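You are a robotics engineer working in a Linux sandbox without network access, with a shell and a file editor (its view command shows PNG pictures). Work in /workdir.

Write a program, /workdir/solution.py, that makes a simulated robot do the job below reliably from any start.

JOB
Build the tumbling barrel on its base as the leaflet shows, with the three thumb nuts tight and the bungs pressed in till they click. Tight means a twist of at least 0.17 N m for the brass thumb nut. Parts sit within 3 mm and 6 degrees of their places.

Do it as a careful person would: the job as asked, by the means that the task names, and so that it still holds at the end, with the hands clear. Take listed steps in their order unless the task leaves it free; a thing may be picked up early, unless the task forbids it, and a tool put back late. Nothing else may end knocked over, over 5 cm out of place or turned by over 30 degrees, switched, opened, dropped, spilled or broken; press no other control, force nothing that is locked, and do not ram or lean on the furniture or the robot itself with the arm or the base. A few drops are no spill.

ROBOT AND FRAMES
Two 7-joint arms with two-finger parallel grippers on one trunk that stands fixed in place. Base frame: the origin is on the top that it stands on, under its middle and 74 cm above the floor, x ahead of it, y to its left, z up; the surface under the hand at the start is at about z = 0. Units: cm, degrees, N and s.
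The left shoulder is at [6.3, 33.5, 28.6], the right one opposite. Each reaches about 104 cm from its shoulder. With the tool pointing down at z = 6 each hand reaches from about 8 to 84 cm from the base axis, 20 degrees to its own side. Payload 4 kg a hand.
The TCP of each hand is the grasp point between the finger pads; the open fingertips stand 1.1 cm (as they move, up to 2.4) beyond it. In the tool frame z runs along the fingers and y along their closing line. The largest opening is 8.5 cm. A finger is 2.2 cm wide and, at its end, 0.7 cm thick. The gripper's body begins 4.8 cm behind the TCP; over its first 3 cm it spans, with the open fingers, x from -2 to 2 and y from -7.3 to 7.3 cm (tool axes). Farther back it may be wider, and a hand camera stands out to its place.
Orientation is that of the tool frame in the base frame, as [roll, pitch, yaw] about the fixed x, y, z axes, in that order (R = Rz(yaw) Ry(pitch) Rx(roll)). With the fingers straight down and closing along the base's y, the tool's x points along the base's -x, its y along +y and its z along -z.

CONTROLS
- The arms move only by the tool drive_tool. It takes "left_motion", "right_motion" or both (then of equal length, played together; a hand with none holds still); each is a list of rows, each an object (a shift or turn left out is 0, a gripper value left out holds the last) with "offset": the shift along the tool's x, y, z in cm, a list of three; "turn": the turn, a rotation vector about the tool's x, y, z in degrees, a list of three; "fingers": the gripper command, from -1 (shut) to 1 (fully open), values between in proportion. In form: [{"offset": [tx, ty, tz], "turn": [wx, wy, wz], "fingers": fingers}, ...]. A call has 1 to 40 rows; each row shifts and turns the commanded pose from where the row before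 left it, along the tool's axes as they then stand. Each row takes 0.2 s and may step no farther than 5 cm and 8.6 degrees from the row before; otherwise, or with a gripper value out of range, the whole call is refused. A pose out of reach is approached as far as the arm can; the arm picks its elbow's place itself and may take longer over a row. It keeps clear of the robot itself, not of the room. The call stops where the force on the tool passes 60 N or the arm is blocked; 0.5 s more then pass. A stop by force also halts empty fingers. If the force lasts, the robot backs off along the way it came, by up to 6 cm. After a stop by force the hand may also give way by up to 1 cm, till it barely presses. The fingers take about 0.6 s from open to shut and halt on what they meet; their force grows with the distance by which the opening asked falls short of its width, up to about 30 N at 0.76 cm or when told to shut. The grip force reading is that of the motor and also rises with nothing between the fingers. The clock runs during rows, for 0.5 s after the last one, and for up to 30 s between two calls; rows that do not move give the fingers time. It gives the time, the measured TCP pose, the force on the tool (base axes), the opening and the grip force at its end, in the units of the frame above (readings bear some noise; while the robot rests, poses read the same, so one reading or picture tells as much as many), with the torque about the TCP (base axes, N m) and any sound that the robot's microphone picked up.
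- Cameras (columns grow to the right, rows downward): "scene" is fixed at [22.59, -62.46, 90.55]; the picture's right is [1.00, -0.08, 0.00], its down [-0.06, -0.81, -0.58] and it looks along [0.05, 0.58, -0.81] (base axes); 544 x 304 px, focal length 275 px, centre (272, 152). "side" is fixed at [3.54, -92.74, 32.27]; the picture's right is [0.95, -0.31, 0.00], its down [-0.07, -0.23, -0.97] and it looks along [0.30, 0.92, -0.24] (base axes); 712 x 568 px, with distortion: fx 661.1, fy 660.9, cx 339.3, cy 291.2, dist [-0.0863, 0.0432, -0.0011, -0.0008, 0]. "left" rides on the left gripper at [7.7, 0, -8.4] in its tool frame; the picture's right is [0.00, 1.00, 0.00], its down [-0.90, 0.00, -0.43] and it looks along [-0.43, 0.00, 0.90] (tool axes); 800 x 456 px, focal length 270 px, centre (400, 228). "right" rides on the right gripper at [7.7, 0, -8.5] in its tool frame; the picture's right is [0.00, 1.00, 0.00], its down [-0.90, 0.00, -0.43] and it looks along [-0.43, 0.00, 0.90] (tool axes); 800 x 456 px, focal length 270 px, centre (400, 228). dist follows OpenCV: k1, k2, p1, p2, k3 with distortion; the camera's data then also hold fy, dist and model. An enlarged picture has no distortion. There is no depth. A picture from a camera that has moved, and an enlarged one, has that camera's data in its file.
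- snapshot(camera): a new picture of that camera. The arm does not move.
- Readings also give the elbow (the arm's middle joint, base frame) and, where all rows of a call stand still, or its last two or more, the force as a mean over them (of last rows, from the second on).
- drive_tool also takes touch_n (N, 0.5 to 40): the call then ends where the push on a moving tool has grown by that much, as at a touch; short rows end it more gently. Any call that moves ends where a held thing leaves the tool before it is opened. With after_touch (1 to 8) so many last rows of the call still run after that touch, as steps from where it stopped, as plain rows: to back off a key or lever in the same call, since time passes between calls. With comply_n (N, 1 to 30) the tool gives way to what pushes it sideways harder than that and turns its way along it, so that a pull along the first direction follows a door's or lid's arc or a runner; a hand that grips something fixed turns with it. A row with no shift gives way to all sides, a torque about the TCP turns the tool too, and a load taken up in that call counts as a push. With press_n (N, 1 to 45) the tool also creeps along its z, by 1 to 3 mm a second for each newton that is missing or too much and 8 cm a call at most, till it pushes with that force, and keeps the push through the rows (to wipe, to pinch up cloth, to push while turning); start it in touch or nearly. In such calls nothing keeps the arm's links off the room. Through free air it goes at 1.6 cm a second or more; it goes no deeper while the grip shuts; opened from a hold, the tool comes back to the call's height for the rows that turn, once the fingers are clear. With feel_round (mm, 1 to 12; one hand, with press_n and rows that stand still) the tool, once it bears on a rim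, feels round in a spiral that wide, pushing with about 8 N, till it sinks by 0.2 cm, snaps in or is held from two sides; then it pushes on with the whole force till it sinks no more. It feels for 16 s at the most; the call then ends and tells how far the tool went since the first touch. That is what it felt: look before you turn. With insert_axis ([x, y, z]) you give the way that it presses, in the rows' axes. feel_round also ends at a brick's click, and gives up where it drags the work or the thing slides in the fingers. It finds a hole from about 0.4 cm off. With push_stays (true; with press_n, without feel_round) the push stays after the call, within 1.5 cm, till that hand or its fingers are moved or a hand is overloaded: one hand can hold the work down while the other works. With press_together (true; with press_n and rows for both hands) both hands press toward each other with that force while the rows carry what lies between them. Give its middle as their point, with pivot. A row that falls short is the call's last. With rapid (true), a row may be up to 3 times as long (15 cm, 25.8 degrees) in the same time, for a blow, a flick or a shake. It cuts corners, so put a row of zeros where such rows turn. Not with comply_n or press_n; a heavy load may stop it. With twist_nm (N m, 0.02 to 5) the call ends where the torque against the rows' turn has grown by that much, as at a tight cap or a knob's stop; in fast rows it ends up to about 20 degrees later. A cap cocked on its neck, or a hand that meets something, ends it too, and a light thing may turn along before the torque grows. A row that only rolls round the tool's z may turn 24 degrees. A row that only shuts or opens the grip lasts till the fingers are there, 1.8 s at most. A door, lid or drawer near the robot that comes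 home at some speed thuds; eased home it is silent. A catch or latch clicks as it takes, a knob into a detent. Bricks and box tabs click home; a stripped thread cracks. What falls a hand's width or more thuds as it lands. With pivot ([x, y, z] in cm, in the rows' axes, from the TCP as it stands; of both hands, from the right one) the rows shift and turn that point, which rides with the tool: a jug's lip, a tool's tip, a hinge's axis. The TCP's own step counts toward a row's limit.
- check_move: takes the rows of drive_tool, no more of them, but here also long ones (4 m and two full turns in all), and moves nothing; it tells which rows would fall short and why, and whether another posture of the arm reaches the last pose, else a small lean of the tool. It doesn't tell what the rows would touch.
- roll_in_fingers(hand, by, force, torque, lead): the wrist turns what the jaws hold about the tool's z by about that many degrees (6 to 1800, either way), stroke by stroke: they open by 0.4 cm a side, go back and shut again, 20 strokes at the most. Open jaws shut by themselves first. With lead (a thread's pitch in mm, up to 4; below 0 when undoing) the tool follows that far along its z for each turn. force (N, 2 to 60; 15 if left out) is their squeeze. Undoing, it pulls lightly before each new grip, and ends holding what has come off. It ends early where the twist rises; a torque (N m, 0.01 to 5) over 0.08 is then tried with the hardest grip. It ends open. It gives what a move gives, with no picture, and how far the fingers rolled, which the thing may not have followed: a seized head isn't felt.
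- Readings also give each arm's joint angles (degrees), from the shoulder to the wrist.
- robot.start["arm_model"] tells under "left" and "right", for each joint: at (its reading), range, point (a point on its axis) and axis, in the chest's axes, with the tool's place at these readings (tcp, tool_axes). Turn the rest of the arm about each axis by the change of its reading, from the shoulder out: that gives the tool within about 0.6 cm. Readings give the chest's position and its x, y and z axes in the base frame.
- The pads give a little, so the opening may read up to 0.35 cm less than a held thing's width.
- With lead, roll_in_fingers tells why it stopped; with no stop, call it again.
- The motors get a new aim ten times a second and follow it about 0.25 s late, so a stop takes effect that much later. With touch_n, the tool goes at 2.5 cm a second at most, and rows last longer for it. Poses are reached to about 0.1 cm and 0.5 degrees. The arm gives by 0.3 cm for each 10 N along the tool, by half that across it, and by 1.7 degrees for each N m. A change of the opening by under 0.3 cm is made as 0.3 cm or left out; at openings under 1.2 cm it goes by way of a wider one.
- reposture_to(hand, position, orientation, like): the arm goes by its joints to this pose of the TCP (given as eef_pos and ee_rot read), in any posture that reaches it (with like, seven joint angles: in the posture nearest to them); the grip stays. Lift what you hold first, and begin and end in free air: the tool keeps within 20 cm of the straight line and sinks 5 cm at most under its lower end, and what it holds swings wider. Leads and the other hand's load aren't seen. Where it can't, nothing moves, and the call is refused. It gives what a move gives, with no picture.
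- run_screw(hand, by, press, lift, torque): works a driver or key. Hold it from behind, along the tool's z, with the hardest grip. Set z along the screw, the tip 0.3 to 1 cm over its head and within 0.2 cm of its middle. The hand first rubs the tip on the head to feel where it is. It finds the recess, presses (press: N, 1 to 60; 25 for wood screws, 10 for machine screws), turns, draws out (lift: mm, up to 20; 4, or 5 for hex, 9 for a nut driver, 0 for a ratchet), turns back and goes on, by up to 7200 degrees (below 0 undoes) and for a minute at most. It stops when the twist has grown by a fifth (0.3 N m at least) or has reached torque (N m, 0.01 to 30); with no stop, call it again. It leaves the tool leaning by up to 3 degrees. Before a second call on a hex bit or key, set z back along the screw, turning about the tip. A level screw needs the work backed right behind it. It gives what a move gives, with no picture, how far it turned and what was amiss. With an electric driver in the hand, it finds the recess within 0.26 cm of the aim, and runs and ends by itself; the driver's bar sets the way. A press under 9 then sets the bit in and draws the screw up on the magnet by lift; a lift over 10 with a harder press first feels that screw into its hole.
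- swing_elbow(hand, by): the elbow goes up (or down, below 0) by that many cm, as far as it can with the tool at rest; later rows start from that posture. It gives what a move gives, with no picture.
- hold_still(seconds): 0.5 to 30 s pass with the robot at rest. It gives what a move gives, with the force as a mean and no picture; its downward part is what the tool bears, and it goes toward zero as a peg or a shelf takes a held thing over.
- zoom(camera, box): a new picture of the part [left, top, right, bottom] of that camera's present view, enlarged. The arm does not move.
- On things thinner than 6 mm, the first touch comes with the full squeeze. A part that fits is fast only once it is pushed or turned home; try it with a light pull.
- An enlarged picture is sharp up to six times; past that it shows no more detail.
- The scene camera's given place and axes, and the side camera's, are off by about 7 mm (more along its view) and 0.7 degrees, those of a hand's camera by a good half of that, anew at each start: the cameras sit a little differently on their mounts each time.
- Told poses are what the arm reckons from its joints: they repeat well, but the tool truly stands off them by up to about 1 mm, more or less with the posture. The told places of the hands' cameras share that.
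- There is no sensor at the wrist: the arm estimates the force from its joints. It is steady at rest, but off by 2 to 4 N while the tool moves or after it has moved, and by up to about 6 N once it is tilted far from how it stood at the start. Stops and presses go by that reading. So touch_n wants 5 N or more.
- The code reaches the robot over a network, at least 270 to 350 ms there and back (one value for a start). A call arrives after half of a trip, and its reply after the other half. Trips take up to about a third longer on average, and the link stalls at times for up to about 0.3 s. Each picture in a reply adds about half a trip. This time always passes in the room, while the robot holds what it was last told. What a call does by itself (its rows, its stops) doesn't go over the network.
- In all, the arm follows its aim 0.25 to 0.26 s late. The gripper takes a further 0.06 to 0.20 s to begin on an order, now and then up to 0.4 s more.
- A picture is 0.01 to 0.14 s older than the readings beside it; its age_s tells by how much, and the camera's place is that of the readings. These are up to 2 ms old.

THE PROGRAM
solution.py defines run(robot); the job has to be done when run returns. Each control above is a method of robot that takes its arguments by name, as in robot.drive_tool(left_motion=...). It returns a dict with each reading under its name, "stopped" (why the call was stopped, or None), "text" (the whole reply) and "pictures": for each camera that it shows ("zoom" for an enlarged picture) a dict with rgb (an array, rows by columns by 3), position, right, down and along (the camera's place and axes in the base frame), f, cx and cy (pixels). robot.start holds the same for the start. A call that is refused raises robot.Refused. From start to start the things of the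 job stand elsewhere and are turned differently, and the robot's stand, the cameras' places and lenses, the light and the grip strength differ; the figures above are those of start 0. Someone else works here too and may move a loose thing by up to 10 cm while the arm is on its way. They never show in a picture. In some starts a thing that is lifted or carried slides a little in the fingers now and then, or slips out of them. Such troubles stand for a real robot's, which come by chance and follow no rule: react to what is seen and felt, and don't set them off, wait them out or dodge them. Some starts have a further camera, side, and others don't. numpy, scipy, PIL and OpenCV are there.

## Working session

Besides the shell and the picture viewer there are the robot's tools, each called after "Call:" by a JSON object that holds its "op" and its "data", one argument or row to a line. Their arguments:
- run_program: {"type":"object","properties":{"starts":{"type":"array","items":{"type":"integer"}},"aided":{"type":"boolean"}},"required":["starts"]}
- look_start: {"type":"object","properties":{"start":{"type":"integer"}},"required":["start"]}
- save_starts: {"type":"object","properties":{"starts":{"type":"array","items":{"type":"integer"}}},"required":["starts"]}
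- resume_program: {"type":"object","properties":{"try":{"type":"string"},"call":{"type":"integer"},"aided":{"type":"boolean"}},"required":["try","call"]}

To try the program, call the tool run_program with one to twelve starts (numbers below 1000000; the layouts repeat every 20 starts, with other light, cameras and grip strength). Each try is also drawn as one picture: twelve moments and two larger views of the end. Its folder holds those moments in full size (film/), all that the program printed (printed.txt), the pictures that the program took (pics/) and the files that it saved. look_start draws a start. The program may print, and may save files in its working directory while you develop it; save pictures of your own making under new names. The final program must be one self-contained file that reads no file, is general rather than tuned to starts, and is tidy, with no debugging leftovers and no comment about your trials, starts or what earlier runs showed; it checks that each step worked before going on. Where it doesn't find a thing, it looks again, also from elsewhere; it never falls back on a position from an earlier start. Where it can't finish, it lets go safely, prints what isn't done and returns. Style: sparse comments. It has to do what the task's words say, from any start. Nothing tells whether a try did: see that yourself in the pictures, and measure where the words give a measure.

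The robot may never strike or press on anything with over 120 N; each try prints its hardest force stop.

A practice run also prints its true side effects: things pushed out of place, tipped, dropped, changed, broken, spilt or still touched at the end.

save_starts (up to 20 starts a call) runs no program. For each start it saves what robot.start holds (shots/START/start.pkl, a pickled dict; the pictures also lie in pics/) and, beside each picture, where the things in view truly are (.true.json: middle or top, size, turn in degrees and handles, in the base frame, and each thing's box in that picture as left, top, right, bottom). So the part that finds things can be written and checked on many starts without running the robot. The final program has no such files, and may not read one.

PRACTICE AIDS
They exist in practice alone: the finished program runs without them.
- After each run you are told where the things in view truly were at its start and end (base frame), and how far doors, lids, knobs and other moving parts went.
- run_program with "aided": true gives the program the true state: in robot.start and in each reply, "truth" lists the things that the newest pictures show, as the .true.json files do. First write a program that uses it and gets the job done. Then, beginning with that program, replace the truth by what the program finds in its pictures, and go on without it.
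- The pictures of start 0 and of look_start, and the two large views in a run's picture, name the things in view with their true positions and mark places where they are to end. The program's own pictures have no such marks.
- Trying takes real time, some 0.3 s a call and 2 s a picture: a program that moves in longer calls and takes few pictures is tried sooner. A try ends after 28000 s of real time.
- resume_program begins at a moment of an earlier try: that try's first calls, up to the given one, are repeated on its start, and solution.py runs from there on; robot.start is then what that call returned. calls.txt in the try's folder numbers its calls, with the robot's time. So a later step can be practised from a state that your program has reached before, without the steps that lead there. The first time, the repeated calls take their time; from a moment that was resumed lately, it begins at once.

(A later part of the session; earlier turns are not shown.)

```bash
cd /workdir && sed -n 1,330p dev/src/e_job.py
```

```text
# ---------------------------------------------------------------- the job

CARRY = 17.8
PITCHES = (0, 10, -10, 15, -15, 20, -20, 25, -25, 30, -30)
STILL = (0.35, 0.35, 0.03, 0.3, 0.3, 1.5)
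SNUG = (0.5, 0.5, 0.4, 3, 3, 6)
NUDGES = [(0, 0), (0, 0), (0.12, 0), (-0.12, 0), (0, 0.12), (0, -0.12), (0.25, 0), (-0.25, 0)]


def circle(point, radius):
    return np.array([point + radius * unit(angle) for angle in range(0, 360, 30)])


class Job:
    def __init__(self, robot):
        self.arms = [Arm(robot, 'right'), Arm(robot, 'left')]
        self.arm, self.able = self.arms[0], []
        self.fixed = [Thing(COLUMN, raised(shift(*point), 0)) for point in (UP, *(arm.shoulder for arm in self.arms))]
        self.built, self.loose, self.failed, self.offset = [], [], [], np.zeros(2)

    @property
    def things(self):
        return self.fixed + self.built + self.loose

    def missing(self, kind):
        return sum(len(places) for other, places in STEPS if other is kind) - sum(thing.kind is kind for thing in self.things)

    def filled(self, kind, place):
        return any(part.kind is kind and apart(part.T, self.base.T @ place) < 1 for part in self.built)

    # ------------------------------------------------------------ moving

    def clearance(self, points, skip=None):
        return min(thing.distance(points) for thing in self.things if thing is not skip)

    def cost(self, arm, T, opening, part=None, lift=0.0, least=0.05, limit=np.inf):
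        """How awkward and how tight it is to bring the hand down to T from lift above it; infinite over the limit."""
        points = apply(T, hand_points(opening))
        if points[:, 2].min() < 0.03:
            return np.inf
        strain = max(arm.strain(T), arm.strain(shift(z=lift) @ T))
        if strain >= limit or part and part.distance(points) < 0.03:
            return np.inf
        clear = self.clearance(points, part)
        tried = sum(np.linalg.norm((T - other) * [3, 3, 3, 1]) < 1 for other in self.failed)
        return strain + 2 * max(0, 1.2 - clear) + 3 * tried if clear > least else np.inf

    def route(self, T, opening=0.0):
        """The lowest clear way to above T, or None."""
        arm = self.arm
        points, cramped = hand_points(max(arm.opening, opening)), arm.strain(arm.aim) == np.inf
        load = apply(arm.load.T, arm.load.kind.edges[::3, :3]) if arm.load else points[:0]
        spare = {thing: thing.distance(apply(raised(arm.aim, 30), np.r_[points, load])) - 0.1 for thing in self.things}
        for room, height, bulge in product((1.8, 0.7, 0.1), np.arange(min(arm.aim[2, 3], T[2, 3], 46), 48, 2), (0, -7, 7, -14)):
            way = arm.way(T, height, bulge)
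            easy = [arm.strain(P) < np.inf for P in way[1:]]
            if all(easy) or cramped and easy[-1] and easy == sorted(easy):
                path = np.array([np.r_[apply(P, points), apply(P, load) - 1.2 * UP] for P in way])
                path = np.linspace(path[:-1], path[1:], 3).reshape(-1, 3)
                if path[:, 2].min() > room and all(thing.distance(path) > min(room, spare[thing]) for thing in self.things):
                    return way
        return None

    def move(self, T, opening=None):
        """Takes the hand to T; with a load, it stays above T at the height of the way."""
        way = self.route(T, opening or 0.0)
        if not way:
            raise Setback('there is no clear way')
        self.arm.go(*way, way[-1] if self.arm.load else T, opening=opening)

    def rise(self):
        """Straight up and out of the work; there the arm may untwist."""
        arm = self.arm
        if arm.aim[2, 3] < 20:
            arm.drive([shift(z=2) @ arm.aim], step=1)
            arm.drive([raised(arm.aim, 22)])
        if arm.twisted() and not arm.load:
            arm.drive([raised(arm.aim, max(arm.aim[2, 3], 27))])
            arm.reposture()

    def park(self):
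        self.move(self.arm.home)
        if self.arm.twisted():
            self.arm.reposture()

    def use(self, arm):
        if arm is not self.arm:
            self.park()
            self.arm = arm

    # ------------------------------------------------------------ finding things

    def survey(self, reach):
        for self.arm in self.arms:
            self.arm.go(raised(self.arm.aim, max(self.arm.aim[2, 3], 32)))
        self.park()
        views = []
        for arm in self.arms:
            self.use(arm)
            for azimuth in np.array([-35, 0, 40]) * np.sign(arm.shoulder[1]):
                self.move(shift(*(arm.shoulder + reach * unit(azimuth) + 13 * UP)) @ down(azimuth / 2, 8), 0.0)
                self.rise()
                views.append(arm.picture())
            (base, met), (rack, also) = sweep(BASE_TOPS, views, range(0, 120, 4)), sweep(RACK_TOPS, views, range(0, 360, 3))
            if met > 0.4 and also > 0.2:
                break
        else:
            raise Setback('the base and the rack are not to be seen')
        self.base = Thing(BASE, max((base @ rz(angle) for angle in BASE.turns), key=lambda T: T[:, 1] @ rack[:, 1]))
        self.built = [self.base]
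        self.furnish(rack)
        self.able = [arm for arm in self.arms if apart(self.base.T, shift(*arm.shoulder)) < 74 and self.calibrate(arm)]
        self.furnish(self.measure_rack())
        guesses = [(shift(y=y) @ self.leaflet.T, (2, 3, 0.05, 0.2, 0.5, 5), 0) for y in (-4, 0, 4)]
        self.leaflet.T, _ = best_fit(LEAFLET, guesses, views, [], placed(self.leaflet.T[:3, 3], self.station))
        for view in views:
            if view.arm in self.able:
                self.notice(view)

    def furnish(self, rack):
        self.rack, self.station = Thing(RACK, rack), rack @ shift(y=-18)
        self.leaflet = Thing(LEAFLET, self.station @ shift(15.5, 1) @ rx(90))
        self.fixed[3:] = [self.rack, self.leaflet, Thing(FITTINGS, self.station)]
        self.loose = [Thing(kind, rack @ T) for kind, T in STOCK]

    def calibrate(self, arm):
        self.use(arm)
        radial, views = self.base.T[:3, 3] - arm.shoulder, []
        azimuth, radius = heading(radial), norm(radial[:2])
        above = shift(*(self.base.T[:3, 3] + 22 * UP + (np.clip(radius, 33, 60) - radius) * unit(azimuth)))
        rim = np.r_[circle(self.base.at(0), 10.5), circle(self.base.at(0), 12)]
        for wrist, aside in ((90, 6), (0, -9), (0, 9), (-90, -6), (-45, 0), (45, 0)):
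            self.move(above @ down(azimuth + wrist) @ shift(y=aside), WIDE)
            views.append(arm.picture(rim))
            if len(views) >= 4 and calibrate(arm, views, self.base, self.things):
                arm.wood = np.median(np.concatenate([view.hues_at(rim[view.shows(rim, self.things)]) for view in views]), 0)
                return True
        return False

    def measure_rack(self):
        views, stocked = [], Thing(STOCKED, self.rack.T)
        for view in islice(self.look_round(apply(self.rack.T, [0, 7, 11]), stocked.corners(), 14), 5):
            views.append(view)
            if len(views) > 1:
                T, share = fit(stocked, views, (2, 2, 0.05, 0.1, 0.1, 4), pivot=stocked.T @ shift(y=7))
                if share > 0.45:
                    return T
        raise Setback('the rack is not to be made out')

    def look_round(self, point, frame, distance):
        """Views of a point from ever new sides, the easiest first; frame is what they are to show."""
        stands, sides = [], []
        for arm, yaw, pitch, more in product(self.able, range(0, 360, 30), (0, -20, 20, -40, 40), (0, 7, 14)):
            T = shift(*point) @ down(yaw, pitch) @ shift(z=-distance - more)
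            stands.append((arm.strain(T) + abs(pitch) / 12 + more / 4 + 5 * (arm is not self.arm), arm, T))
        for cost, arm, T in sorted(stands, key=lambda stand: stand[0]):
            eye = (T @ MOUNT)[:3, 3]
            side = (eye - point) / norm(eye - point)
            if (cost < np.inf and all(side @ other < 0.9 for other in sides) and self.cost(arm, T, WIDE, least=2) < np.inf
                    and not any(thing.hides(eye, np.array([point]))[0] for thing in self.things if thing.distance([point]) > 0)):
                with suppress(Setback):
                    self.use(arm)
                    self.move(T, WIDE)
                    sides.append(side)
                    yield arm.picture(frame)

    def sightings(self, kind, view):
        """Where patches of a kind's colour and size lie on the bench or on the barrel."""
        others, points = [thing for thing in self.things if thing in self.built or not thing.kind.hues], []
        for pixel, area in view.patches(kind):
            point = view.cast(pixel, 11.8 + kind.height / 2)
            if len(self.built) < 14 or norm((point - self.base.at())[:2]) > 9.7:
                point = view.cast(pixel, 0.2 + kind.height / 2)
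            seen, on_bench = apply(inverse(view.camera), point), apply(inverse(self.station), point)[:2]
            area *= seen[2] ** 3 / norm(seen) / view.f ** 2 / (np.pi * kind.radius ** 2)
            if (0.3 < area < 1.8 and np.all((on_bench > BENCH[0]) & (on_bench < BENCH[1]))
                    and view.shows(point[None], [thing for thing in others if thing.kind not in (RACK, BASE)])[0]):
                points.append(point)
        return points

    def notice(self, view, known=None):
        """Brings the list of the coloured parts up to date."""
        for kind in (PLATE, NUT, BUNG):
            points = self.sightings(kind, view)
            for part in [part for part in self.loose if part.kind is kind and part is not known]:
                others = [thing for thing in self.things if thing.kind is not kind]
                if all(norm(point - part.at()) > kind.radius for point in points) and view.shows(part.corners()[::9], others).all():
                    self.loose.remove(part)
            for point in points:
                if all(norm(part.at() - point) > 1.6 * kind.radius for part in self.things if part.kind is kind):
                    self.loose.append(Thing(kind, shift(*(point - (0.2 + kind.height / 2) * UP))))

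    def is_new(self, part):
        return all(thing.distance([part.at()]) > -0.05 for thing in self.things if thing.kind is part.kind)

    def search(self, kind, point):
        """Looks round a point for parts that aren't accounted for, and gives those it finds."""
        known, views = list(self.loose), []
        for view in islice(self.look_round(point, np.r_[circle(point * [1, 1, 0], 17), [point]], 20), 4):
            views.append(view)
            self.notice(view)
            if kind.hues and any(part.kind is kind and part not in known for part in self.loose):
                break
        if not kind.hues and len(views) > 1:
            homes = [self.rack.T @ T for other, T in STOCK if other is kind]
            homes += [self.base.T @ T for other, places in STEPS if other is kind for T in places]
            guesses = [(T, SNUG, 0) for T in pick_out(kind, views, self.things)] + [(T, STILL, 0) for T in homes]
            T, share = best_fit(kind, [guess for guess in guesses if self.is_new(Thing(kind, guess[0]))], views, self.things)
            if share > 0.4:
                self.loose.append(Thing(kind, T))
        for part in [part for part in self.loose if part.kind is kind and part not in known]:
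            if part in self.loose and self.examine(part):
                yield part

    def comb(self, kind, point):
        """Searches ever farther from a point while parts of a kind are missing."""
        cells = [apply(self.station, [x, y, 4]) for x, y in product((-24, 0, 24), (-48, -24, 0, 22, 40))]
        for cell in [point, *sorted(cells, key=lambda cell: norm(cell - point))]:
            if self.missing(kind) > 0:
                yield from self.search(kind, cell)

    def examine(self, part):
        """Finds how a loose part lies from close views; False if it isn't there."""
        kind, views = part.kind, []
        self.loose.remove(part)
        around = np.r_[part.corners(), circle(part.at(), kind.radius + 2)]
        top = np.r_[part.at()[:2], around[:, 2].max() - 1]
        for view in islice(self.look_round(top, around, 8 + max(kind.radius, kind.height / 2)), 4):
            views.append(view)
            for guesses in self.guesses(part, views) if len(views) > 1 else ():
                T, share = best_fit(kind, guesses, views, self.things)
                if share > 0.6 - 0.03 * len(views) and self.is_new(Thing(kind, T)):
                    part.T, part.doubted = T, False
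                    part.square_up()
                    self.loose.append(part)
                    self.notice(self.arm.picture(), part)
                    return True
        return False

    def guesses(self, part, views):
        """Lists of poses that a part may have, the likelier list first."""
        kind, half, same = part.kind, shift(z=-part.kind.height / 2), [(part.T, SNUG, 0.02)]
        if not kind.hues:
            yield same + [(part.T, (1.2, 1.2, 0.5, 6, 6, 15), 0.05)]
            return
        point = crossing(kind, views, part.at())
        if point is None:
            return
        if kind is PLATE:
            yield same + [(shift(*point[:2]) @ rz(yaw), (1.5, 1.5, 0.05, 0.3, 0.3, 12), 0) for yaw in range(0, 120, 20)]
            yield [(shift(*point) @ turn(12 * unit(side)) @ rz(yaw) @ half, (1.5, 1.5, 1.5, 10, 10, 22), 0)
                   for side, yaw in product(range(0, 360, 60), (0, 40, 80))]
            return
        yield same + [(shift(*point) @ rx(flip) @ half, (0.45, 0.45, 0.5, tilt, tilt, 0.1), tilt / 400)
                      for flip, tilt in product((0, 180), (0.2, 22))]
        yield [(shift(*point) @ turn(tilt * unit(side)) @ half, (0.35, 0.35, 0.35, 14, 14, 0.1), 0)
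               for tilt, side in product((20, 40, 62, 90, 112, 158), range(0, 360, 30))]

    def parts(self, kind, goal):
        """Loose parts of a kind, each known to be there: one that fell, then the listed ones, then any on the bench."""
        dropped, self.arm.dropped = self.arm.dropped, None
        if dropped:
            yield from (part for part in self.comb(dropped.kind, np.r_[dropped.at()[:2], 4]) if part.kind is kind)

        def urgency(part):
            plan = self.plan(part, goal)
            return not part.doubted, not plan, plan and round(lean(plan[1]))

        for part in sorted((part for part in self.loose if part.kind is kind), key=urgency):
            if part in self.loose:
                if not (part.doubted or kind.hues) or self.examine(part):
                    yield part
                else:
                    yield from self.comb(kind, part.at())
        yield from self.comb(kind, self.base.at())

    # ------------------------------------------------------------ taking parts

    def easiest_turn(self, arm, kind, G, goal, part=None):
        """The cost and the angle of the turn about the goal that best suits a hand at the pose G on the part."""
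        best, seat = (np.inf, 0), apply(goal, [1.4 * UP])
        for angle in kind.turns:
            T = goal @ rz(angle) @ G
            extra = (kind is NUT) * abs(arm.polar(T)[3] - 80) / 20
            extra += 1.5 * any(other.hides((T @ MOUNT)[:3, 3], seat)[0] for other in self.built[1:] if kind is not PLATE)
            best = min(best, (extra + self.cost(arm, T, kind.width + 0.6, part, CARRY - goal[2, 3], limit=best[0] - extra), angle))
        return best

    def plan(self, part, goal):
        """The easiest way to take an upright part to the goal: the arm and its pose on the part, or None."""
        kind, best, plan = part.kind, np.inf if lean(part.T) < 5 else 0, None
        for pitch, arm, yaw in product((0,) if kind in (NUT, BUNG) else PITCHES, self.able, kind.yaws):
            cost, G = abs(pitch) / 5 + 3.5 * (arm is not self.arm), kind.grasp(yaw, pitch)
            if cost < best:
                pick, angle = min((self.cost(arm, part.T @ rz(a) @ G, kind.width + 1.5, part, CARRY), a) for a in kind.turns)
                if cost + pick < best and (total := cost + pick + self.easiest_turn(arm, kind, G, goal, part)[0]) < best:
                    best, plan = total, (arm, rz(angle) @ G)
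        return plan

    def take(self, part, arm, G, width, slack=1.5, lift=2.5):
        """Grips a part with the hand at the pose G on it, and lifts it a little."""
        self.use(arm)
        self.failed.append(part.T @ G)
        part.doubted, tips = True, (part.T @ G @ shift(z=TIP))[2, 3]
        self.move(shift(z=part.corners()[:, 2].max() + 2.5 - tips) @ part.T @ G, min(width + slack, WIDE))
        free = True
        for left in range(3, -1, -1):
            view = arm.picture(part.corners())
            T, share = fit(part, [view], STILL, self.things, shift(*part.T[:3, 3]))
            if share < 0.33:
                raise Setback('it has moved')
            part.T = T
            miss = inverse(view.tool) @ T @ G
            if norm(miss[:3, 3]) < (0.12 if free and left else 0.3):
                break
            if not (free and left):
                raise Setback('the fingers met something')
            free = arm.step(T @ G, view, touch_n=10)
        arm.grip(0.0)
        if not (BUNG.width if part.kind is BUNG else width) - 0.3 < arm.opening < width + 0.3:
            arm.grip(min(width + slack, WIDE))
            raise Setback('the grip failed')
        self.loose.remove(part)
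        arm.holds = [shift(x=miss[0, 3], z=miss[2, 3]) @ inverse(G)]
        arm.load = Thing(part.kind, arm.holds[0])
        arm.go(shift(z=lift) @ arm.aim, step=0.8)
        self.failed.pop()
```

```bash
cd /workdir && sed -n 330,620p dev/src/e_job.py
```

```text
    def fetch(self, kind, place):
        """Takes a part so that it can go to its place, or brings one a step nearer to that."""
        goal, stuck = self.base.T @ place, None
        for part in self.parts(kind, goal):
            if part.is_at(goal) and kind not in (NUT, BUNG):
                self.loose.remove(part)
                return self.built.append(part)
            if plan := self.plan(part, goal):
                if kind in (NUT, BUNG) and apart(part.T, goal) < 0.4:
                    self.take(part, *plan, kind.width, lift=0)
                    return self.fasten(place) and self.check(kind, place)
                return self.take(part, *plan, kind.width)
            if self.restage(part, goal):
                return None
            stuck = stuck or part
        if not stuck:
            raise Trouble(f'no {kind.name} is to be found')
        for part in sorted(self.loose, key=lambda part: norm(part.at() - stuck.at())):
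            if part is not stuck and norm(part.at() - stuck.at()) < 15 and self.restage(part):
                return None
        raise Trouble(f'no {kind.name} is within reach')

    def spots(self, part, goal=None):
        """Free places on the bench, the handiest first; from each the part could go to the goal."""
        kind, found, spots = part.kind, [], []
        for x, y in product(range(-28, 30, 4), range(-50, 40, 4)):
            T = self.station @ shift(x, y)
            area = np.concatenate([circle(T[:3, 3], r) for r in np.linspace(0, kind.radius + 1.5 + kind.height / 5, 4)])
            strain = min(arm.strain(T @ kind.grasp(heading(T[:3, 3] - arm.shoulder), 0)) + 3 * (arm is not self.arm) for arm in self.able)
            if strain < np.inf and T[0, 3] > 14 and self.clearance(area, part) > 2:
                found.append((strain + apart(T, part.T) / 15, T))
        for _, T in sorted(found, key=lambda spot: spot[0]):
            if len(spots) < 7 and all(apart(T, other) > 7 for other in spots) and (goal is None or self.plan(Thing(kind, T), goal)):
                spots.append(T)
        return spots

    def landings(self, arm, part, G, width, rest, spots, limit=np.inf):
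        """The cost and the pose of each way, the easiest first, to put a part down in the attitude rest."""
        goals = [(rank / 5 + arm.strain(spot @ rz(yaw) @ rest @ G), spot @ rz(yaw) @ rest)
                 for (rank, spot), yaw in product(enumerate(spots), range(0, 360, 30))]
        for cost, goal in sorted(goals, key=lambda goal: goal[0]):
            T = shift(z=0.4) @ goal
            if (cost < limit and self.cost(arm, T @ G, min(width + 0.8, WIDE), None if arm.load else Thing(part.kind, T), 10) < cost + 3
                    and self.clearance(apply(goal, part.kind.corners), part) > 1):
                yield cost, goal

    def pinches(self, part):
        """Ways to pinch a part as it lies and to turn it about the fingers' closing line, the plainest first:
        cost, the hand's turn on the part, the width, the part's attitude when it is put down."""
        found = []
        for (yaw, width), spin, angle in product(part.kind.holds.items(), part.kind.turns, range(0, 360, 15)):
            R = rz(spin + yaw) @ ry(angle)
            pitch, slant = 180 - lean(part.T @ R), abs((part.T @ R)[2, 1])
            if pitch < 62 and slant < 0.5:
                found += [((pitch / 29) ** 2 + 10 * slant + cost, R, width, rest) for cost, rest in part.kind.rests(R)]
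        return sorted(found, key=lambda pinch: pinch[0])

    def restage(self, part, goal=None):
        """Puts a part where it can be taken anew: upright if that can be done in one go, else on its side."""
        kind, spots, best, plan = part.kind, self.spots(part, goal), np.inf, None
        for (cost, R, width, rest), arm, station in product(self.pinches(part), self.able, kind.stations):
            cost += 3 * (arm is not self.arm)
            if cost >= best:
                continue
            F = part.T @ shift(z=station) @ R
            for depth in (1.2, 0.8, 0.55, 0.33, 0.18, 0.0)[:6 if kind is VANE or kind is STAVE and part.T[2, 1] > 0 else 4]:
                T = shift(z=abs(F[2, 2]) + 0.8 * abs(F[2, 0]) - depth) @ F @ shift(z=1 - tip(width))
                pick = cost + 1.2 - depth + self.cost(arm, T, min(width + 1.1, WIDE), part, 12, limit=best - cost)
                if pick < best:
                    G = inverse(part.T) @ T
                    for rest_cost, _ in islice(self.landings(arm, part, G, width, rest, spots, best - pick), 1):
                        best, plan = pick + rest_cost, (arm, G, width)
                    break
        if plan:
            self.take(part, *plan, 1.1)
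            self.put_down(spots)
        return plan

    def put_down(self, spots):
        arm, G = self.arm, inverse(self.arm.holds[0])
        for _, rest in sorted(arm.load.kind.rests(G), key=lambda rest: rest[0]):
            for _, goal in islice(self.landings(arm, arm.load, G, arm.opening, rest, spots), 12):
                if self.route(shift(z=2) @ goal @ G):
                    self.failed.append(shift(z=0.4) @ goal @ G)
                    self.move(shift(z=2) @ goal @ G)
                    self.failed.pop()
                    for height in (0.8, -0.5):
                        view = arm.picture(arm.held().corners())
                        self.fit_load(view)
                        free = arm.step(shift(z=height) @ goal @ inverse(arm.load.T), view, touch_n=6)
                    if free:
                        arm.drive([shift(z=-3) @ arm.aim], step=0.3, touch_n=6)
                    self.loose.append(self.let_go())
                    return self.rise()
        raise Setback('there is no room to put it down')

    def let_go(self):
        arm = self.arm
        part, arm.load = arm.held(), None
        arm.grip(min(arm.opening + 0.7, WIDE))
        part.doubted = True
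        return part

    # ------------------------------------------------------------ mounting parts

    def fit_load(self, view):
        """Finds how the part lies in the fingers: as before, or slid down, or swung too."""
        arm, size = self.arm, self.arm.load.kind.height / 10
        pivot = placed(apply(view.tool, UP), rz(heading(view.tool[:3, 1]) - 90))
        guesses = [(view.tool @ T, (0.1 * size, 0.06, 0.1 * size, 0.3, 0.7, 0.3), 0) for T in arm.holds]
        corners, last = arm.held(view).corners(), view.tool @ arm.holds[-1]
        if arm.load.kind.hues or view.shows(corners[corners[:, 2] < corners[:, 2].min() + 1], self.things).any():
            guesses += [(shift(z=-1.2 * size ** 0.5) @ last, (0.1 * size, 0.06, 1.3 * size ** 0.5, 0.3, 0.7, 0.3), 0.05),
                        (shift(z=-0.4) @ last, (0.25 * size, 0.06, 1.3 * size ** 0.5, 0.3, 6 / size ** 0.5, 0.3), 0.2)]
        T, share = best_fit(arm.load.kind, guesses, [view], self.things, pivot)
        if share > 0.4:
            arm.load.T = inverse(view.tool) @ T
            if all(np.linalg.norm((arm.load.T - other) * [5, 5, 5, 1]) > 0.3 for other in arm.holds):
                arm.holds[1:] = [arm.load.T]

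    def follow_base(self, view, others=(), reach=0):
        """Keeps track of the base, which stands loose, by itself or by the plate on it."""
        anchor = next((part for part in self.built if part.kind is PLATE), self.base)
        others, self.base.doubted = [*(thing for thing in self.things if thing is not anchor), *others], False
        if len(view.outline(anchor, others)[0]) < 50:
            return
        guesses = [(anchor.T, (0.25, 0.25, 0.02, 0.05, 0.05, 0.5), 0)]
        guesses += [(shift(x, y) @ anchor.T, (1.5, 1.5, 0.02, 0.05, 0.05, 8 + reach), 0.12)
                    for x, y in product(range(-reach, reach + 1, 3), repeat=2)]
        T, share = best_fit(anchor.kind, guesses, [view], others)
        if share > 0.45:
            change = raised(shift(*T[:3, 3]) @ rz(heading(T[:, 0])), anchor.T[2, 3]) @ inverse(anchor.T)
            for part in self.built:
                part.T = change @ part.T
        self.base.doubted = 0 < share < 0.35

    def watch(self, place):
        """Looks at the held part and its place. Returns the view and the pose that the part is to reach."""
        arm, kind = self.arm, self.arm.load.kind
        view = arm.picture(np.r_[arm.held().corners(), circle((self.base.T @ place)[:3, 3], 5)])
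        self.fit_load(view)
        if kind is not PLATE:
            self.follow_base(view, [arm.held(view)])
        goal = self.base.T @ place
        rod, others = Thing(ROD, raised(goal, 0)), [arm.held(view), *self.built[1:]]
        if kind in (TUBE, NUT) and view.shows(circle(rod.at(1), 0.3), others).all():
            T, share = fit(rod, [view], (0.25, 0.25, 0.01, 0.01, 0.01, 0.1), others)
            if share > 0.5:
                self.offset = T[:2, 3] - rod.T[:2, 3]
        return view, shift(*self.offset) @ goal

    def insert(self, place):
        arm, kind = self.arm, self.arm.load.kind
        cost, angle = self.easiest_turn(arm, kind, inverse(arm.holds[0]), self.base.T @ place)
        if cost == np.inf or abs(arm.opening - kind.width) > 0.3 or kind in (NUT, BUNG) and lean(arm.load.T) < 170:
            return self.put_down(self.spots(arm.held(), self.base.T @ place))
        place, self.offset = place @ rz(angle), np.zeros(2)
        goal = self.base.T @ place
        self.failed.append(goal @ inverse(arm.holds[0]))
        aside = shift(*(0.8 * (kind in (VANE, STAVE)) * unit(heading(goal[:3, 3] - self.base.T[:3, 3]))))
        self.move(aside @ shift(z=kind.entry + 3) @ goal @ inverse(arm.load.T))
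        view, goal = self.watch(place)
        if self.base.doubted and kind is not PLATE:
            arm.go(raised(arm.aim, max(arm.aim[2, 3], 30)))
            self.follow_base(arm.picture(), [arm.held()], 12)
            raise Setback('the base has moved')
        if arm.held(view).T[2, 3] > goal[2, 3] + kind.entry + 6:
            arm.step(aside @ shift(z=kind.entry + 3) @ goal @ inverse(arm.load.T), view, touch_n=10)
            view, goal = self.watch(place)
        for nudge in NUDGES:
            for _ in range(3):
                free = arm.step(shift(z=kind.entry + 0.6) @ goal @ inverse(arm.load.T), view, touch_n=10)
                view, goal = self.watch(place)
                if free and abs(arm.held(view).T[2, 3] - goal[2, 3] - kind.entry - 0.6) < 0.4:
                    break
            T = shift(*(arm.T[:3, :2] @ nudge)[:2], -0.6) @ goal @ inverse(arm.load.T)
            if arm.step(T, view, touch_n=6 if kind in (NUT, BUNG) else 10):
                arm.drive([shift(z=-3) @ arm.aim], step=0.3, touch_n=8)
            if self.fasten(place) if kind in (NUT, BUNG) else self.settle(place):
                return self.check(kind, place)
            view, goal = self.watch(place)
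        raise Setback('it does not go in')

    def settle(self, place):
        """Lets go of a part that bears on its seat; one that sticks on the way there is worked home first."""
        arm, kind = self.arm, self.arm.load.kind
        for radius in (0.1, 0.2, 0.2, None):
            view, goal = self.watch(place)
            short = arm.held(view).T[2, 3] - goal[2, 3]
            if short < (0.55 if kind is not PLATE else 0.25 if radius != 0.1 else -1):
                return self.let_go()
            if short > kind.entry - 0.3 or not radius:
                return None
            arm.wiggle(radius)

    def fasten(self, place):
        """Presses in the bung or screws on the nut that bears on its place."""
        arm, goal = self.arm, self.base.T @ place
        if arm.load.kind is BUNG:
            arm.feel_in(25)
            return ('snap' in arm.reply.get('heard', '') or arm.held().T[2, 3] < goal[2, 3] + 0.15) and self.let_go()
        arm.feel_in(8)
        start, arm.load = shift(*arm.held().T[:3, 3]) @ down(heading(arm.aim[:, 0])), None
        for angle in (300, 900, 900, 900, 900):
            if arm.roll(angle) and arm.roll(60):
                return True
            arm.go(*arm.way(raised(start, min(arm.T[2, 3], goal[2, 3] + NUT.grasp(0, 0)[2, 3] + 0.45)), 0))
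        arm.dropped = Thing(NUT, goal)
        raise Setback('it does not get tight')

    def check(self, kind, place):
        """Looks at a part that was let go at its place."""
        arm, part = self.arm, Thing(kind, self.base.T @ place)
        arm.drive([shift(z=2) @ arm.aim], step=1)
        arm.drive([shift(z=kind.height - kind.level) @ arm.aim], step=3)
        view = arm.picture(np.r_[part.corners(), circle(part.at(0), 5)])
        if kind is not PLATE:
            self.follow_base(view, [part])
        goal = part.T = self.base.T @ place
        tilt = kind.height / 8
        part.T, share = fit(part, [view], (0.2, 0.2, 0.05, tilt, tilt, 1), self.things, goal)
        self.rise()
        self.loose.append(part)
        if not (share > 0.5 and part.is_at(goal) or self.examine(part) and part.is_at(goal)):
            self.arm.dropped = None if part in self.loose else part
            raise Setback('it does not sit in its place')
        self.loose.remove(part)
        self.built.append(part)
        if kind is PLATE:
            self.base.T = raised(part.T @ inverse(place), 0)

    def mount(self, kind, place):
        self.failed, tries = [], 0
        for _ in range(24):
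            try:
                tries = tries + 1 if self.arm.load else 0
                if not self.arm.load:
                    self.fetch(kind, place)
                elif tries > 3 or self.arm.load.kind is not kind:
                    self.put_down(self.spots(self.arm.held()))
                else:
                    self.insert(place)
            except Setback as setback:
                print(f'{kind.name}: {setback}')
                with suppress(Setback):
                    self.rise()
            if self.filled(kind, place):
                return
        raise Trouble(f'a {kind.name} could not be mounted')

    def build(self):
        for reach in (40, 50, 34):
            try:
                self.survey(reach)
                break
            except Setback as setback:
                print(setback)
                self.built, self.able = [], []
        else:
            raise Trouble('the work is not to be found')
        for kind, places in STEPS:
            for place in places:
                self.mount(kind, place)

    def withdraw(self):
        if self.arm.load:
            with suppress(Setback):
                self.put_down(self.spots(self.arm.held()))
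        if self.arm.load:
            with suppress(Setback):
                self.arm.drive([raised(self.arm.aim, 0)], step=0.5, touch_n=6)
                self.let_go()
        with suppress(Setback):
            self.rise()
            self.park()


def run(robot):
    job = Job(robot)
    try:
        job.build()
        print('The barrel is built.')
    except (Trouble, robot.Refused) as trouble:
        undone = [kind.name for kind, places in STEPS for place in places if not job.filled(kind, place)]
        print(f'Stopped: {trouble}. Not mounted: {", ".join(undone)}.')
    job.withdraw()
```

```bash
cd /workdir && cat dev/dbg.py dev/drop.py; for s in 81 84; do echo == $s; head -40 runs/032_start$s/log.txt | cut -c1-220; done
```

```text
import pickle as _pk, time as _time, traceback as _tb
np.set_printoptions(suppress=True, precision=2, linewidth=250)
_TRUTH, _CALLS, _TAG, _JOB = [None], [0], [''], [None]
def _wrap(robot):
    for name in ('drive_tool', 'reposture_to', 'roll_in_fingers', 'snapshot', 'zoom', 'hold_still'):
        def make(f, name):
            def g(**kw):
                r = f(**kw)
                _CALLS[0] += 1
                if 'truth' in r: _TRUTH[0] = r['truth']
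                if 'clock' in r and name not in ('snapshot', 'zoom'):
                    h = kw.get('hand') or ('left' if 'left_motion' in kw else 'right')
                    extra = [l[:110] for l in r['text'].split('\n') if not l.startswith(('left_', 'right_', 'chest', 'clock', 'left joints', 'right joints', 'truth', 'head pan', 'stops so far'))]
                    opts = {k: v for k, v in kw.items() if k not in ('insert_axis', 'left_motion', 'right_motion', 'hand', 'position', 'orientation', 'like')}
                    _log('  #%d %.0f %s %s' % (_CALLS[0], r['clock'], h[0], name[:5]), len(kw.get(h + '_motion', [])), opts or '', np.array(r[h + '_eef_pos']), np.array(r[h + '_ee_rot']), 'F', np.array(r[h + '_ft_force']), 'op', r[h + '_opening'], 'q', np.round(r[h + '_joint angles']).astype(int), extra or '', r.get('stopped') or '')
                return r
            return g
        setattr(robot, name, make(getattr(robot, name), name))
def _log(*a):
    with open('log.txt', 'a') as f: print(*a, file=f)
def _dump(name, d):
    with open(name, 'ab') as f: _pk.dump(d, f)
_vi = View.__init__
def _vinit(self, arm, picture):
    _vi(self, arm, picture)
    d = {k: v for k, v in picture.items() if k != 'rgb'}
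    job = _JOB[0]
    d.update(png=cv2.imencode('.jpg', np.asarray(picture['rgb'])[:, :, ::-1], [cv2.IMWRITE_JPEG_QUALITY, 96, cv2.IMWRITE_JPEG_SAMPLING_FACTOR, cv2.IMWRITE_JPEG_SAMPLING_FACTOR_444])[1],
             hand=arm.name, opening=arm.opening, tag=_TAG[0], truth=_TRUTH[0], call=_CALLS[0], error=arm.error, T=arm.T, holds=list(arm.holds) if arm.load else None, load=(arm.load.kind.name, arm.load.T) if arm.load else None, wood=arm.wood,
             world={k: [(t.kind.name, t.T) for t in getattr(job, k)] for k in ('fixed', 'built', 'loose')} if job else None)
    self.call = _CALLS[0]
    _dump('views.pkl', d)
View.__init__ = _vinit
def _pose(T): return '%s yaw %.1f lean %.1f' % (T[:3, 3], heading(T[:, 0]), lean(T))
def _true(kind, T):
    if not _TRUTH[0]: return ''
    c = apply(T, [0, 0, kind.height / 2])
    t = min((t for t in _TRUTH[0] if kind.name in t['name']), key=lambda t: norm(np.array(t['centre']) - c), default=None)
    return 'ERR %s tilt %s' % (c - t['centre'], t['tilt']) if t and norm(np.array(t['centre']) - c) < 4 else ''
_fit, _best, _depth = fit, best_fit, [0]
def fit(thing, views, spread, others=(), pivot=None):
    T, share = _fit(thing, views, spread, others, pivot)
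    _dump('fits.pkl', dict(calls=[v.call for v in views], kind=thing.kind.name, T0=thing.T, spread=spread, T=T, share=share, pivot=pivot, tag=_TAG[0], errors=[v.arm.error for v in views],
                           others=[(o.kind.name, o.T) for o in others if o is not thing]))
    if _depth[0]: _SH.append(share)
    elif _TAG[0] != 'calibrate': _log('    fit', [v.call for v in views], _TAG[0], thing.kind.name, '%.2f' % share, _pose(T), 'moved', T[:3, 3] - thing.T[:3, 3], _true(thing.kind, T))
    return T, share
_SH = []
def best_fit(kind, guesses, views, others, pivot=None):
    _depth[0] += 1; _SH.clear()
    T, share = _best(kind, guesses, views, others, pivot)
    _depth[0] -= 1
    _log('    best', [v.call for v in views], _TAG[0], kind.name, '%.2f' % share, np.array(_SH[:8]), *([_pose(T), 'moved', T[:3, 3] - guesses[0][0][:3, 3], _true(kind, T)] if guesses else []))
    return T, share
def _trace(name):
    f = getattr(Job, name)
    def g(self, *a, **k):
        old, _TAG[0], _JOB[0] = _TAG[0], name, self
        show = lambda x: x.name if isinstance(x, (Kind, Arm)) else x.kind.name + ' ' + _pose(x.T) if isinstance(x, Thing) else _pose(x) if isinstance(x, np.ndarray) and x.shape == (4, 4) else ''
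        if name not in ('watch',): _log('>' if name != 'mount' else '=====', name, *map(show, a), 'cpu %.0f' % _time.process_time())
        try:
            r = f(self, *a, **k)
            if name == 'calibrate': _log('  error', self.arm.error[:3, 3], rotation(self.arm.error), 'base', _pose(self.base.T), self.arm.wood, r)
            if name in ('examine', 'restage'): _log('  ->', name, bool(r), 'cpu %.0f' % _time.process_time())
            if name == 'survey': _log('  loose', [(t.kind.name, t.T[:2, 3].round(1).tolist()) for t in self.loose[13:]])
            if name == 'watch': _log('  watch off', (r[0].tool @ self.arm.load.T)[:3, 3] - r[1][:3, 3], 'rot', rotation(r[0].tool @ self.arm.load.T @ inverse(r[1])))
            return r
        except (Setback, Trouble) as e:
            _log('!!!', name, type(e).__name__, e); raise
        finally:
            _TAG[0] = old
    setattr(Job, name, g)
for _n in ('survey', 'calibrate', 'measure_rack', 'examine', 'take', 'restage', 'put_down', 'watch', 'insert', 'settle', 'fasten', 'check', 'mount', 'inspect', 'recover', 'right'):
    if hasattr(Job, _n): _trace(_n)
_search = Job.search
def _s(self, kind, points):
    _log('> search', kind.name, points, 'cpu %.0f' % _time.process_time()); _TAG[0] = 'search'
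    yield from _search(self, kind, points)
Job.search = _s
_run = run
def run(robot):
    _wrap(robot)
    try:
        _run(robot)
    finally:
        if _TRUTH[0]: _log('ALL', [(t['name'][-5:], t['centre'], t['tilt']) for t in _TRUTH[0]])

_P = dict(axle=0.5, vane=0.3, stave=0.2, tube=0.3, plate=0.5, nut=0.3, bung=0.3)
_run2 = run
def run(robot):
    rng = np.random.default_rng(int(abs(robot.start['pictures']['scene']['position'][0]) * 1e4) + 1)
    f, seen = robot.drive_tool, set()
    def g(**kw):
        job = _JOB[0]
        key = 'left_motion' if 'left_motion' in kw else 'right_motion'
        rows = kw[key]
        if job and job.arm.load and len(kw) == 1 and len(rows) > 5 and _TAG[0] == 'insert' and len(job.built) not in seen:
            seen.add(len(job.built))
            if rng.random() < _P[job.arm.load.kind.name]:
                k = int(rng.integers(1, len(rows)))
                rows = rows[:k + 4] + [{} for _ in range(max(0, k + 4 - len(rows)))]
                rows[k]['fingers'] = float((job.arm.opening + 0.8) / 4.26 - 1)
                _log('DROPPED', job.arm.load.kind.name, 'row', k, 'of', len(kw[key]))
                f(**{key: rows})
                r = f(**{key: [{}, {}, {'fingers': -1}, {}, {}]})
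                r['stopped'] = 'dropped'
                return r
        return f(**kw)
    robot.drive_tool = g
    _run2(robot)
== 81
> survey  cpu 1
  #1 1 r drive 1  [ 39.37 -37.48  32.02] [-180.     0.1  180. ] F [ 0.2  0.8 -1. ] op 8.5 q [108 -38  74 101  36  91 143]  
  #2 2 l drive 2  [45.74  4.09 32.03] [-179.9    0.1 -180. ] F [ 0.7 -0.7 -1.2] op 8.5 q [ 24  27 -21  71   9  84 137]  
  #3 10 l drive 33  [31.22 69.05 35.67] [179.7  -0.1  55. ] F [-0.6 -3.3  0.9] op 8.5 q [-26  20  43  78 -14  88  13]  
  #4 13 l repos 0  [31.27 69.03 35.54] [179.9   0.   54.9] F [-1.1 -1.1 -0.9] op 8.5 q [-55  18   0  77   0  86   0]  
  #5 14 l drive 3  [31.28 69.03 35.53] [179.9   0.   54.9] F [-1.1 -1.2 -0.8] op 8.5 q [-55  18   0  77   0  86   0]  
!!! survey Setback there is no clear way
> survey  cpu 2
  #6 16 r drive 1  [ 39.37 -37.47  31.98] [-180.    0.  180.] F [ 0.1  0.7 -1. ] op 8.5 q [108 -38  74 101  36  91 143]  
  #7 17 l drive 1  [31.28 69.03 35.53] [179.9   0.   54.9] F [-1.1 -1.2 -0.8] op 8.5 q [-55  18   0  77   0  86   0]  
  #8 18 l drive 3  [31.28 69.03 35.53] [179.9   0.   54.9] F [-1.2 -1.2 -0.8] op 8.5 q [-55  18   0  77   0  86   0]  
  #9 20 l drive 3  [31.28 69.03 35.53] [179.9   0.   54.9] F [-1.1 -1.2 -0.8] op 8.5 q [-55  18   0  77   0  86   0]  
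!!! survey Setback there is no clear way
> survey  cpu 2
  #10 21 r drive 1  [ 39.37 -37.47  31.98] [-180.    0.  180.] F [ 0.1  1.  -1.1] op 8.5 q [108 -38  74 101  36  91 143]  
  #11 22 l drive 1  [31.28 69.03 35.53] [179.9   0.   54.9] F [-1.2 -1.1 -0.9] op 8.5 q [-55  18   0  77   0  86   0]  
  #12 24 l drive 3  [31.28 69.03 35.53] [179.9   0.   54.9] F [-1.2 -1.2 -0.8] op 8.5 q [-55  18   0  77   0  86   0]  
  #13 25 l drive 3  [31.28 69.03 35.53] [179.9   0.   54.9] F [-1.2 -1.2 -0.9] op 8.5 q [-55  18   0  77   0  86   0]  
!!! survey Setback there is no clear way
  #14 27 r drive 1  [ 39.37 -37.47  31.98] [-180.    0.  180.] F [ 0.   0.9 -1. ] op 8.5 q [108 -38  74 101  36  91 143]  
  #15 44 r repos 0  [ 39.34 -37.48  32.03] [-180.    -0.1 -179.9] F [-1.   0.8 -0.6] op 8.5 q [  -1    4    8  100    0   76 -171]  
  #16 48 r drive 19  [ 31.16 -69.08  35.51] [-180.     0.1  -54.9] F [ 0.8  1.7 -0.5] op 8.5 q [-47  18  12  77  -4  86   4]  
ALL [('stave', [26.5, -12.0, 5.6], 0), ('stave', [30.5, -12.0, 5.6], 0), ('stave', [34.5, -12.0, 5.6], 0), ('stave', [38.5, -12.0, 5.6], 0), ('stave', [42.5, -12.0, 5.6], 0), ('stave', [46.5, -12.0, 5.6], 0), (' vane', [
== 84
> survey  cpu 1
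  #1 1 r drive 2  [ 49.39 -56.76  31.99] [-179.9    0.  -180. ] F [ 0.3 -0.6 -1.2] op 8.52 q [ -10   27   32   72  -14   85 -140]  
  #2 2 l drive 1  [54.31  0.73 32.03] [-180.     0.   179.9] F [ 1.2  0.3 -1.7] op 8.52 q [ 27  41 -17  47  11  94 141]  
  #3 10 l drive 33  [31.2  69.07 35.79] [179.9  -0.1  55.1] F [ 0.1 -0.5 -0.5] op 8.52 q [-27  20  42  77 -13  88  13]  
  #4 11 l drive 1  [31.25 69.09 35.49] [180.    0.   54.9] F [-0.4  0.3  1.3] op 8.52 q [-27  20  42  78 -13  87  13]  
  #5 14 l repos 0  [31.24 69.07 35.58] [-179.9    0.1   54.9] F [-1.1  0.5  1.1] op 8.52 q [-55  18   0  76   0  86   0]  
  #6 15 l drive 3  [31.23 69.06 35.57] [-179.9    0.1   54.9] F [-0.8  0.4  1. ] op 8.52 q [-55  18   0  76   0  86   0]  
  #7 23 r drive 28  [38.77 -9.99 41.53] [-179.9   -7.9   17.6] F [-0.2 -2.5 -0.7] op 0.0 q [ 24   7 -15  80   4  86 -21]  
  #9 26 r drive 8  [ 46.   -33.05  41.54] [-179.8   -7.9    0.3] F [-1.   1.   0.1] op 0.0 q [ 1  6  2 81  0 85  1]  
  #11 30 r drive 9  [ 36.63 -58.67  41.53] [179.9  -8.2 -19.9] F [-0.9 -0.1  0.7] op 0.0 q [-25   6  20  81  -5  86  25]  
> calibrate right cpu 3
  #13 38 r drive 19  [ 43.27 -21.56  22.  ] [179.9   0.2 107. ] F [ 0.5 -1.1  0.4] op 8.52 q [  5  17 -15 104   5  60  84]  
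  #15 42 r drive 14  [ 34.86 -14.68  21.98] [179.9   0.1  17.1] F [ 0.3 -0.4  0.4] op 8.52 q [ 28  11  -5 112   1  57 -16]  
  #17 45 r drive 7  [ 40.13 -31.94  21.93] [180.    0.1  17.1] F [0.3 1.  0.1] op 8.52 q [  6  11   5 112  -1  57  17]  
  #19 50 r drive 14  [ 43.3  -21.5   21.94] [180.    0.  -72.8] F [-0.1 -1.9  0. ] op 8.52 q [ 28  17  15 104  -5  60 -85]  
  error [ 0.33  0.19 -0.4 ] [-0.02 -0.06 -0.08] base [ 31.47 -25.     0.  ] yaw -0.0 lean 0.0 [0.28 0.4 ] True
> calibrate left cpu 6
  #21 56 r drive 15  [ 31.22 -68.99  35.48] [-179.9   -0.1  -54.9] F [ 0.2 -0.8 -0.8] op 8.52 q [-35  18  29  78  -9  86   9]  
  #22 64 l drive 35  [ 32.46 -27.4   22.02] [-179.9    0.    23.7] F [-0.7  0.6  0.6] op 8.52 q [ 62  56 -15  34  13  91 -94]  
  #24 69 l drive 14  [ 38.31 -18.33  22.02] [-179.8   -0.2  -66.2] F [-1.3 -0.9  0.4] op 8.52 q [ 44  49 -36  54  27  83  -6]  
!!! calibrate Setback there is no clear way
!!! survey Setback there is no clear way
> survey  cpu 6
  #26 71 r drive 1  [ 31.22 -68.98  35.5 ] [-179.9   -0.1  -54.9] F [ 0.  -1.3 -0.7] op 8.52 q [-35  18  29  78  -9  86   9]  
  #27 72 l drive 3  [ 38.31 -18.28  32.11] [179.8  -0.1 -66.2] F [-0.3  0.4  0. ] op 8.52 q [ 48  48 -35  37  26 100  -2]  
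  #28 79 l drive 30  [31.29 69.1  35.64] [180.    0.   55.1] F [ 0.  -0.7  1.5] op 8.52 q [-56  18  -1  76   0  86   0]  
  #29 81 l drive 3  [31.32 69.06 35.65] [180.   0.  55.] F [ 0.3 -0.9  1.2] op 8.52 q [-56  18  -1  76   0  86   0]  
  #30 86 r drive 20  [46.89 -4.22 41.51] [179.9  -7.8  17.4] F [-0.7 -0.8 -0.9] op 0.0 q [ 36  21  -2  62   3  90 -20]  
  #32 91 r drive 9  [ 55.99 -32.89  41.5 ] [180.   -8.1   0. ] F [ 0.6  0.  -0.5] op 0.0 q [ 5 20  8 63 -3 89  2]  
  #34 94 r drive 10  [ 44.26 -65.04  41.51] [-179.7   -7.9  -20. ] F [-1.4  0.3 -1.4] op 0.0 q [-31  21  18  62 -10  91  27]  
> calibrate right cpu 9
  #36 102 r drive 19  [ 43.23 -21.14  21.93] [179.9  -0.2 107.4] F [ 0.5 -1.6 -0.7] op 8.52 q [  5  18 -16 104   5  60  84]  
  #38 107 r drive 14  [ 34.75 -14.38  21.96] [180.   -0.3  17.1] F [ 1.  -1.4 -0.7] op 8.52 q [ 28  11  -6 112   1  57 -17]  
  #40 110 r drive 7  [ 40.13 -31.57  21.93] [-179.9   -0.2   17.2] F [-0.6  1.5  0.8] op 8.52 q [  6  10   4 113  -1  57  16]  
  #42 115 r drive 14  [ 43.22 -21.19  21.98] [180.   -0.1 -72.8] F [-0.9 -1.8  0.6] op 8.52 q [ 28  16  14 104  -4  60 -86]  
  error [ 0.34  0.18 -0.4 ] [-0.03 -0.09 -0.03] base [ 31.47 -24.97   0.  ] yaw -0.1 lean 0.0 [0.28 0.39] True
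> calibrate left cpu 10
  #44 121 r drive 15  [ 31.13 -68.94  35.51] [-180.     0.   -55.1] F [-0.3  0.3 -1.7] op 8.52 q [-35  18  29  78  -9  86   8]  
  #45 129 l drive 35  [ 32.33 -27.39  22.1 ] [-179.9    0.    23.5] F [-0.1 -0.6  1.6] op 8.52 q [ 62  56 -17  34  14  92 -95]  
  #46 130 l drive 1  [ 32.62 -27.44  22.02] [-179.9    0.1   23.6] F [-1.2  0.2  1.9] op 8.52 q [ 62  56 -17  33  14  92 -94]  
```

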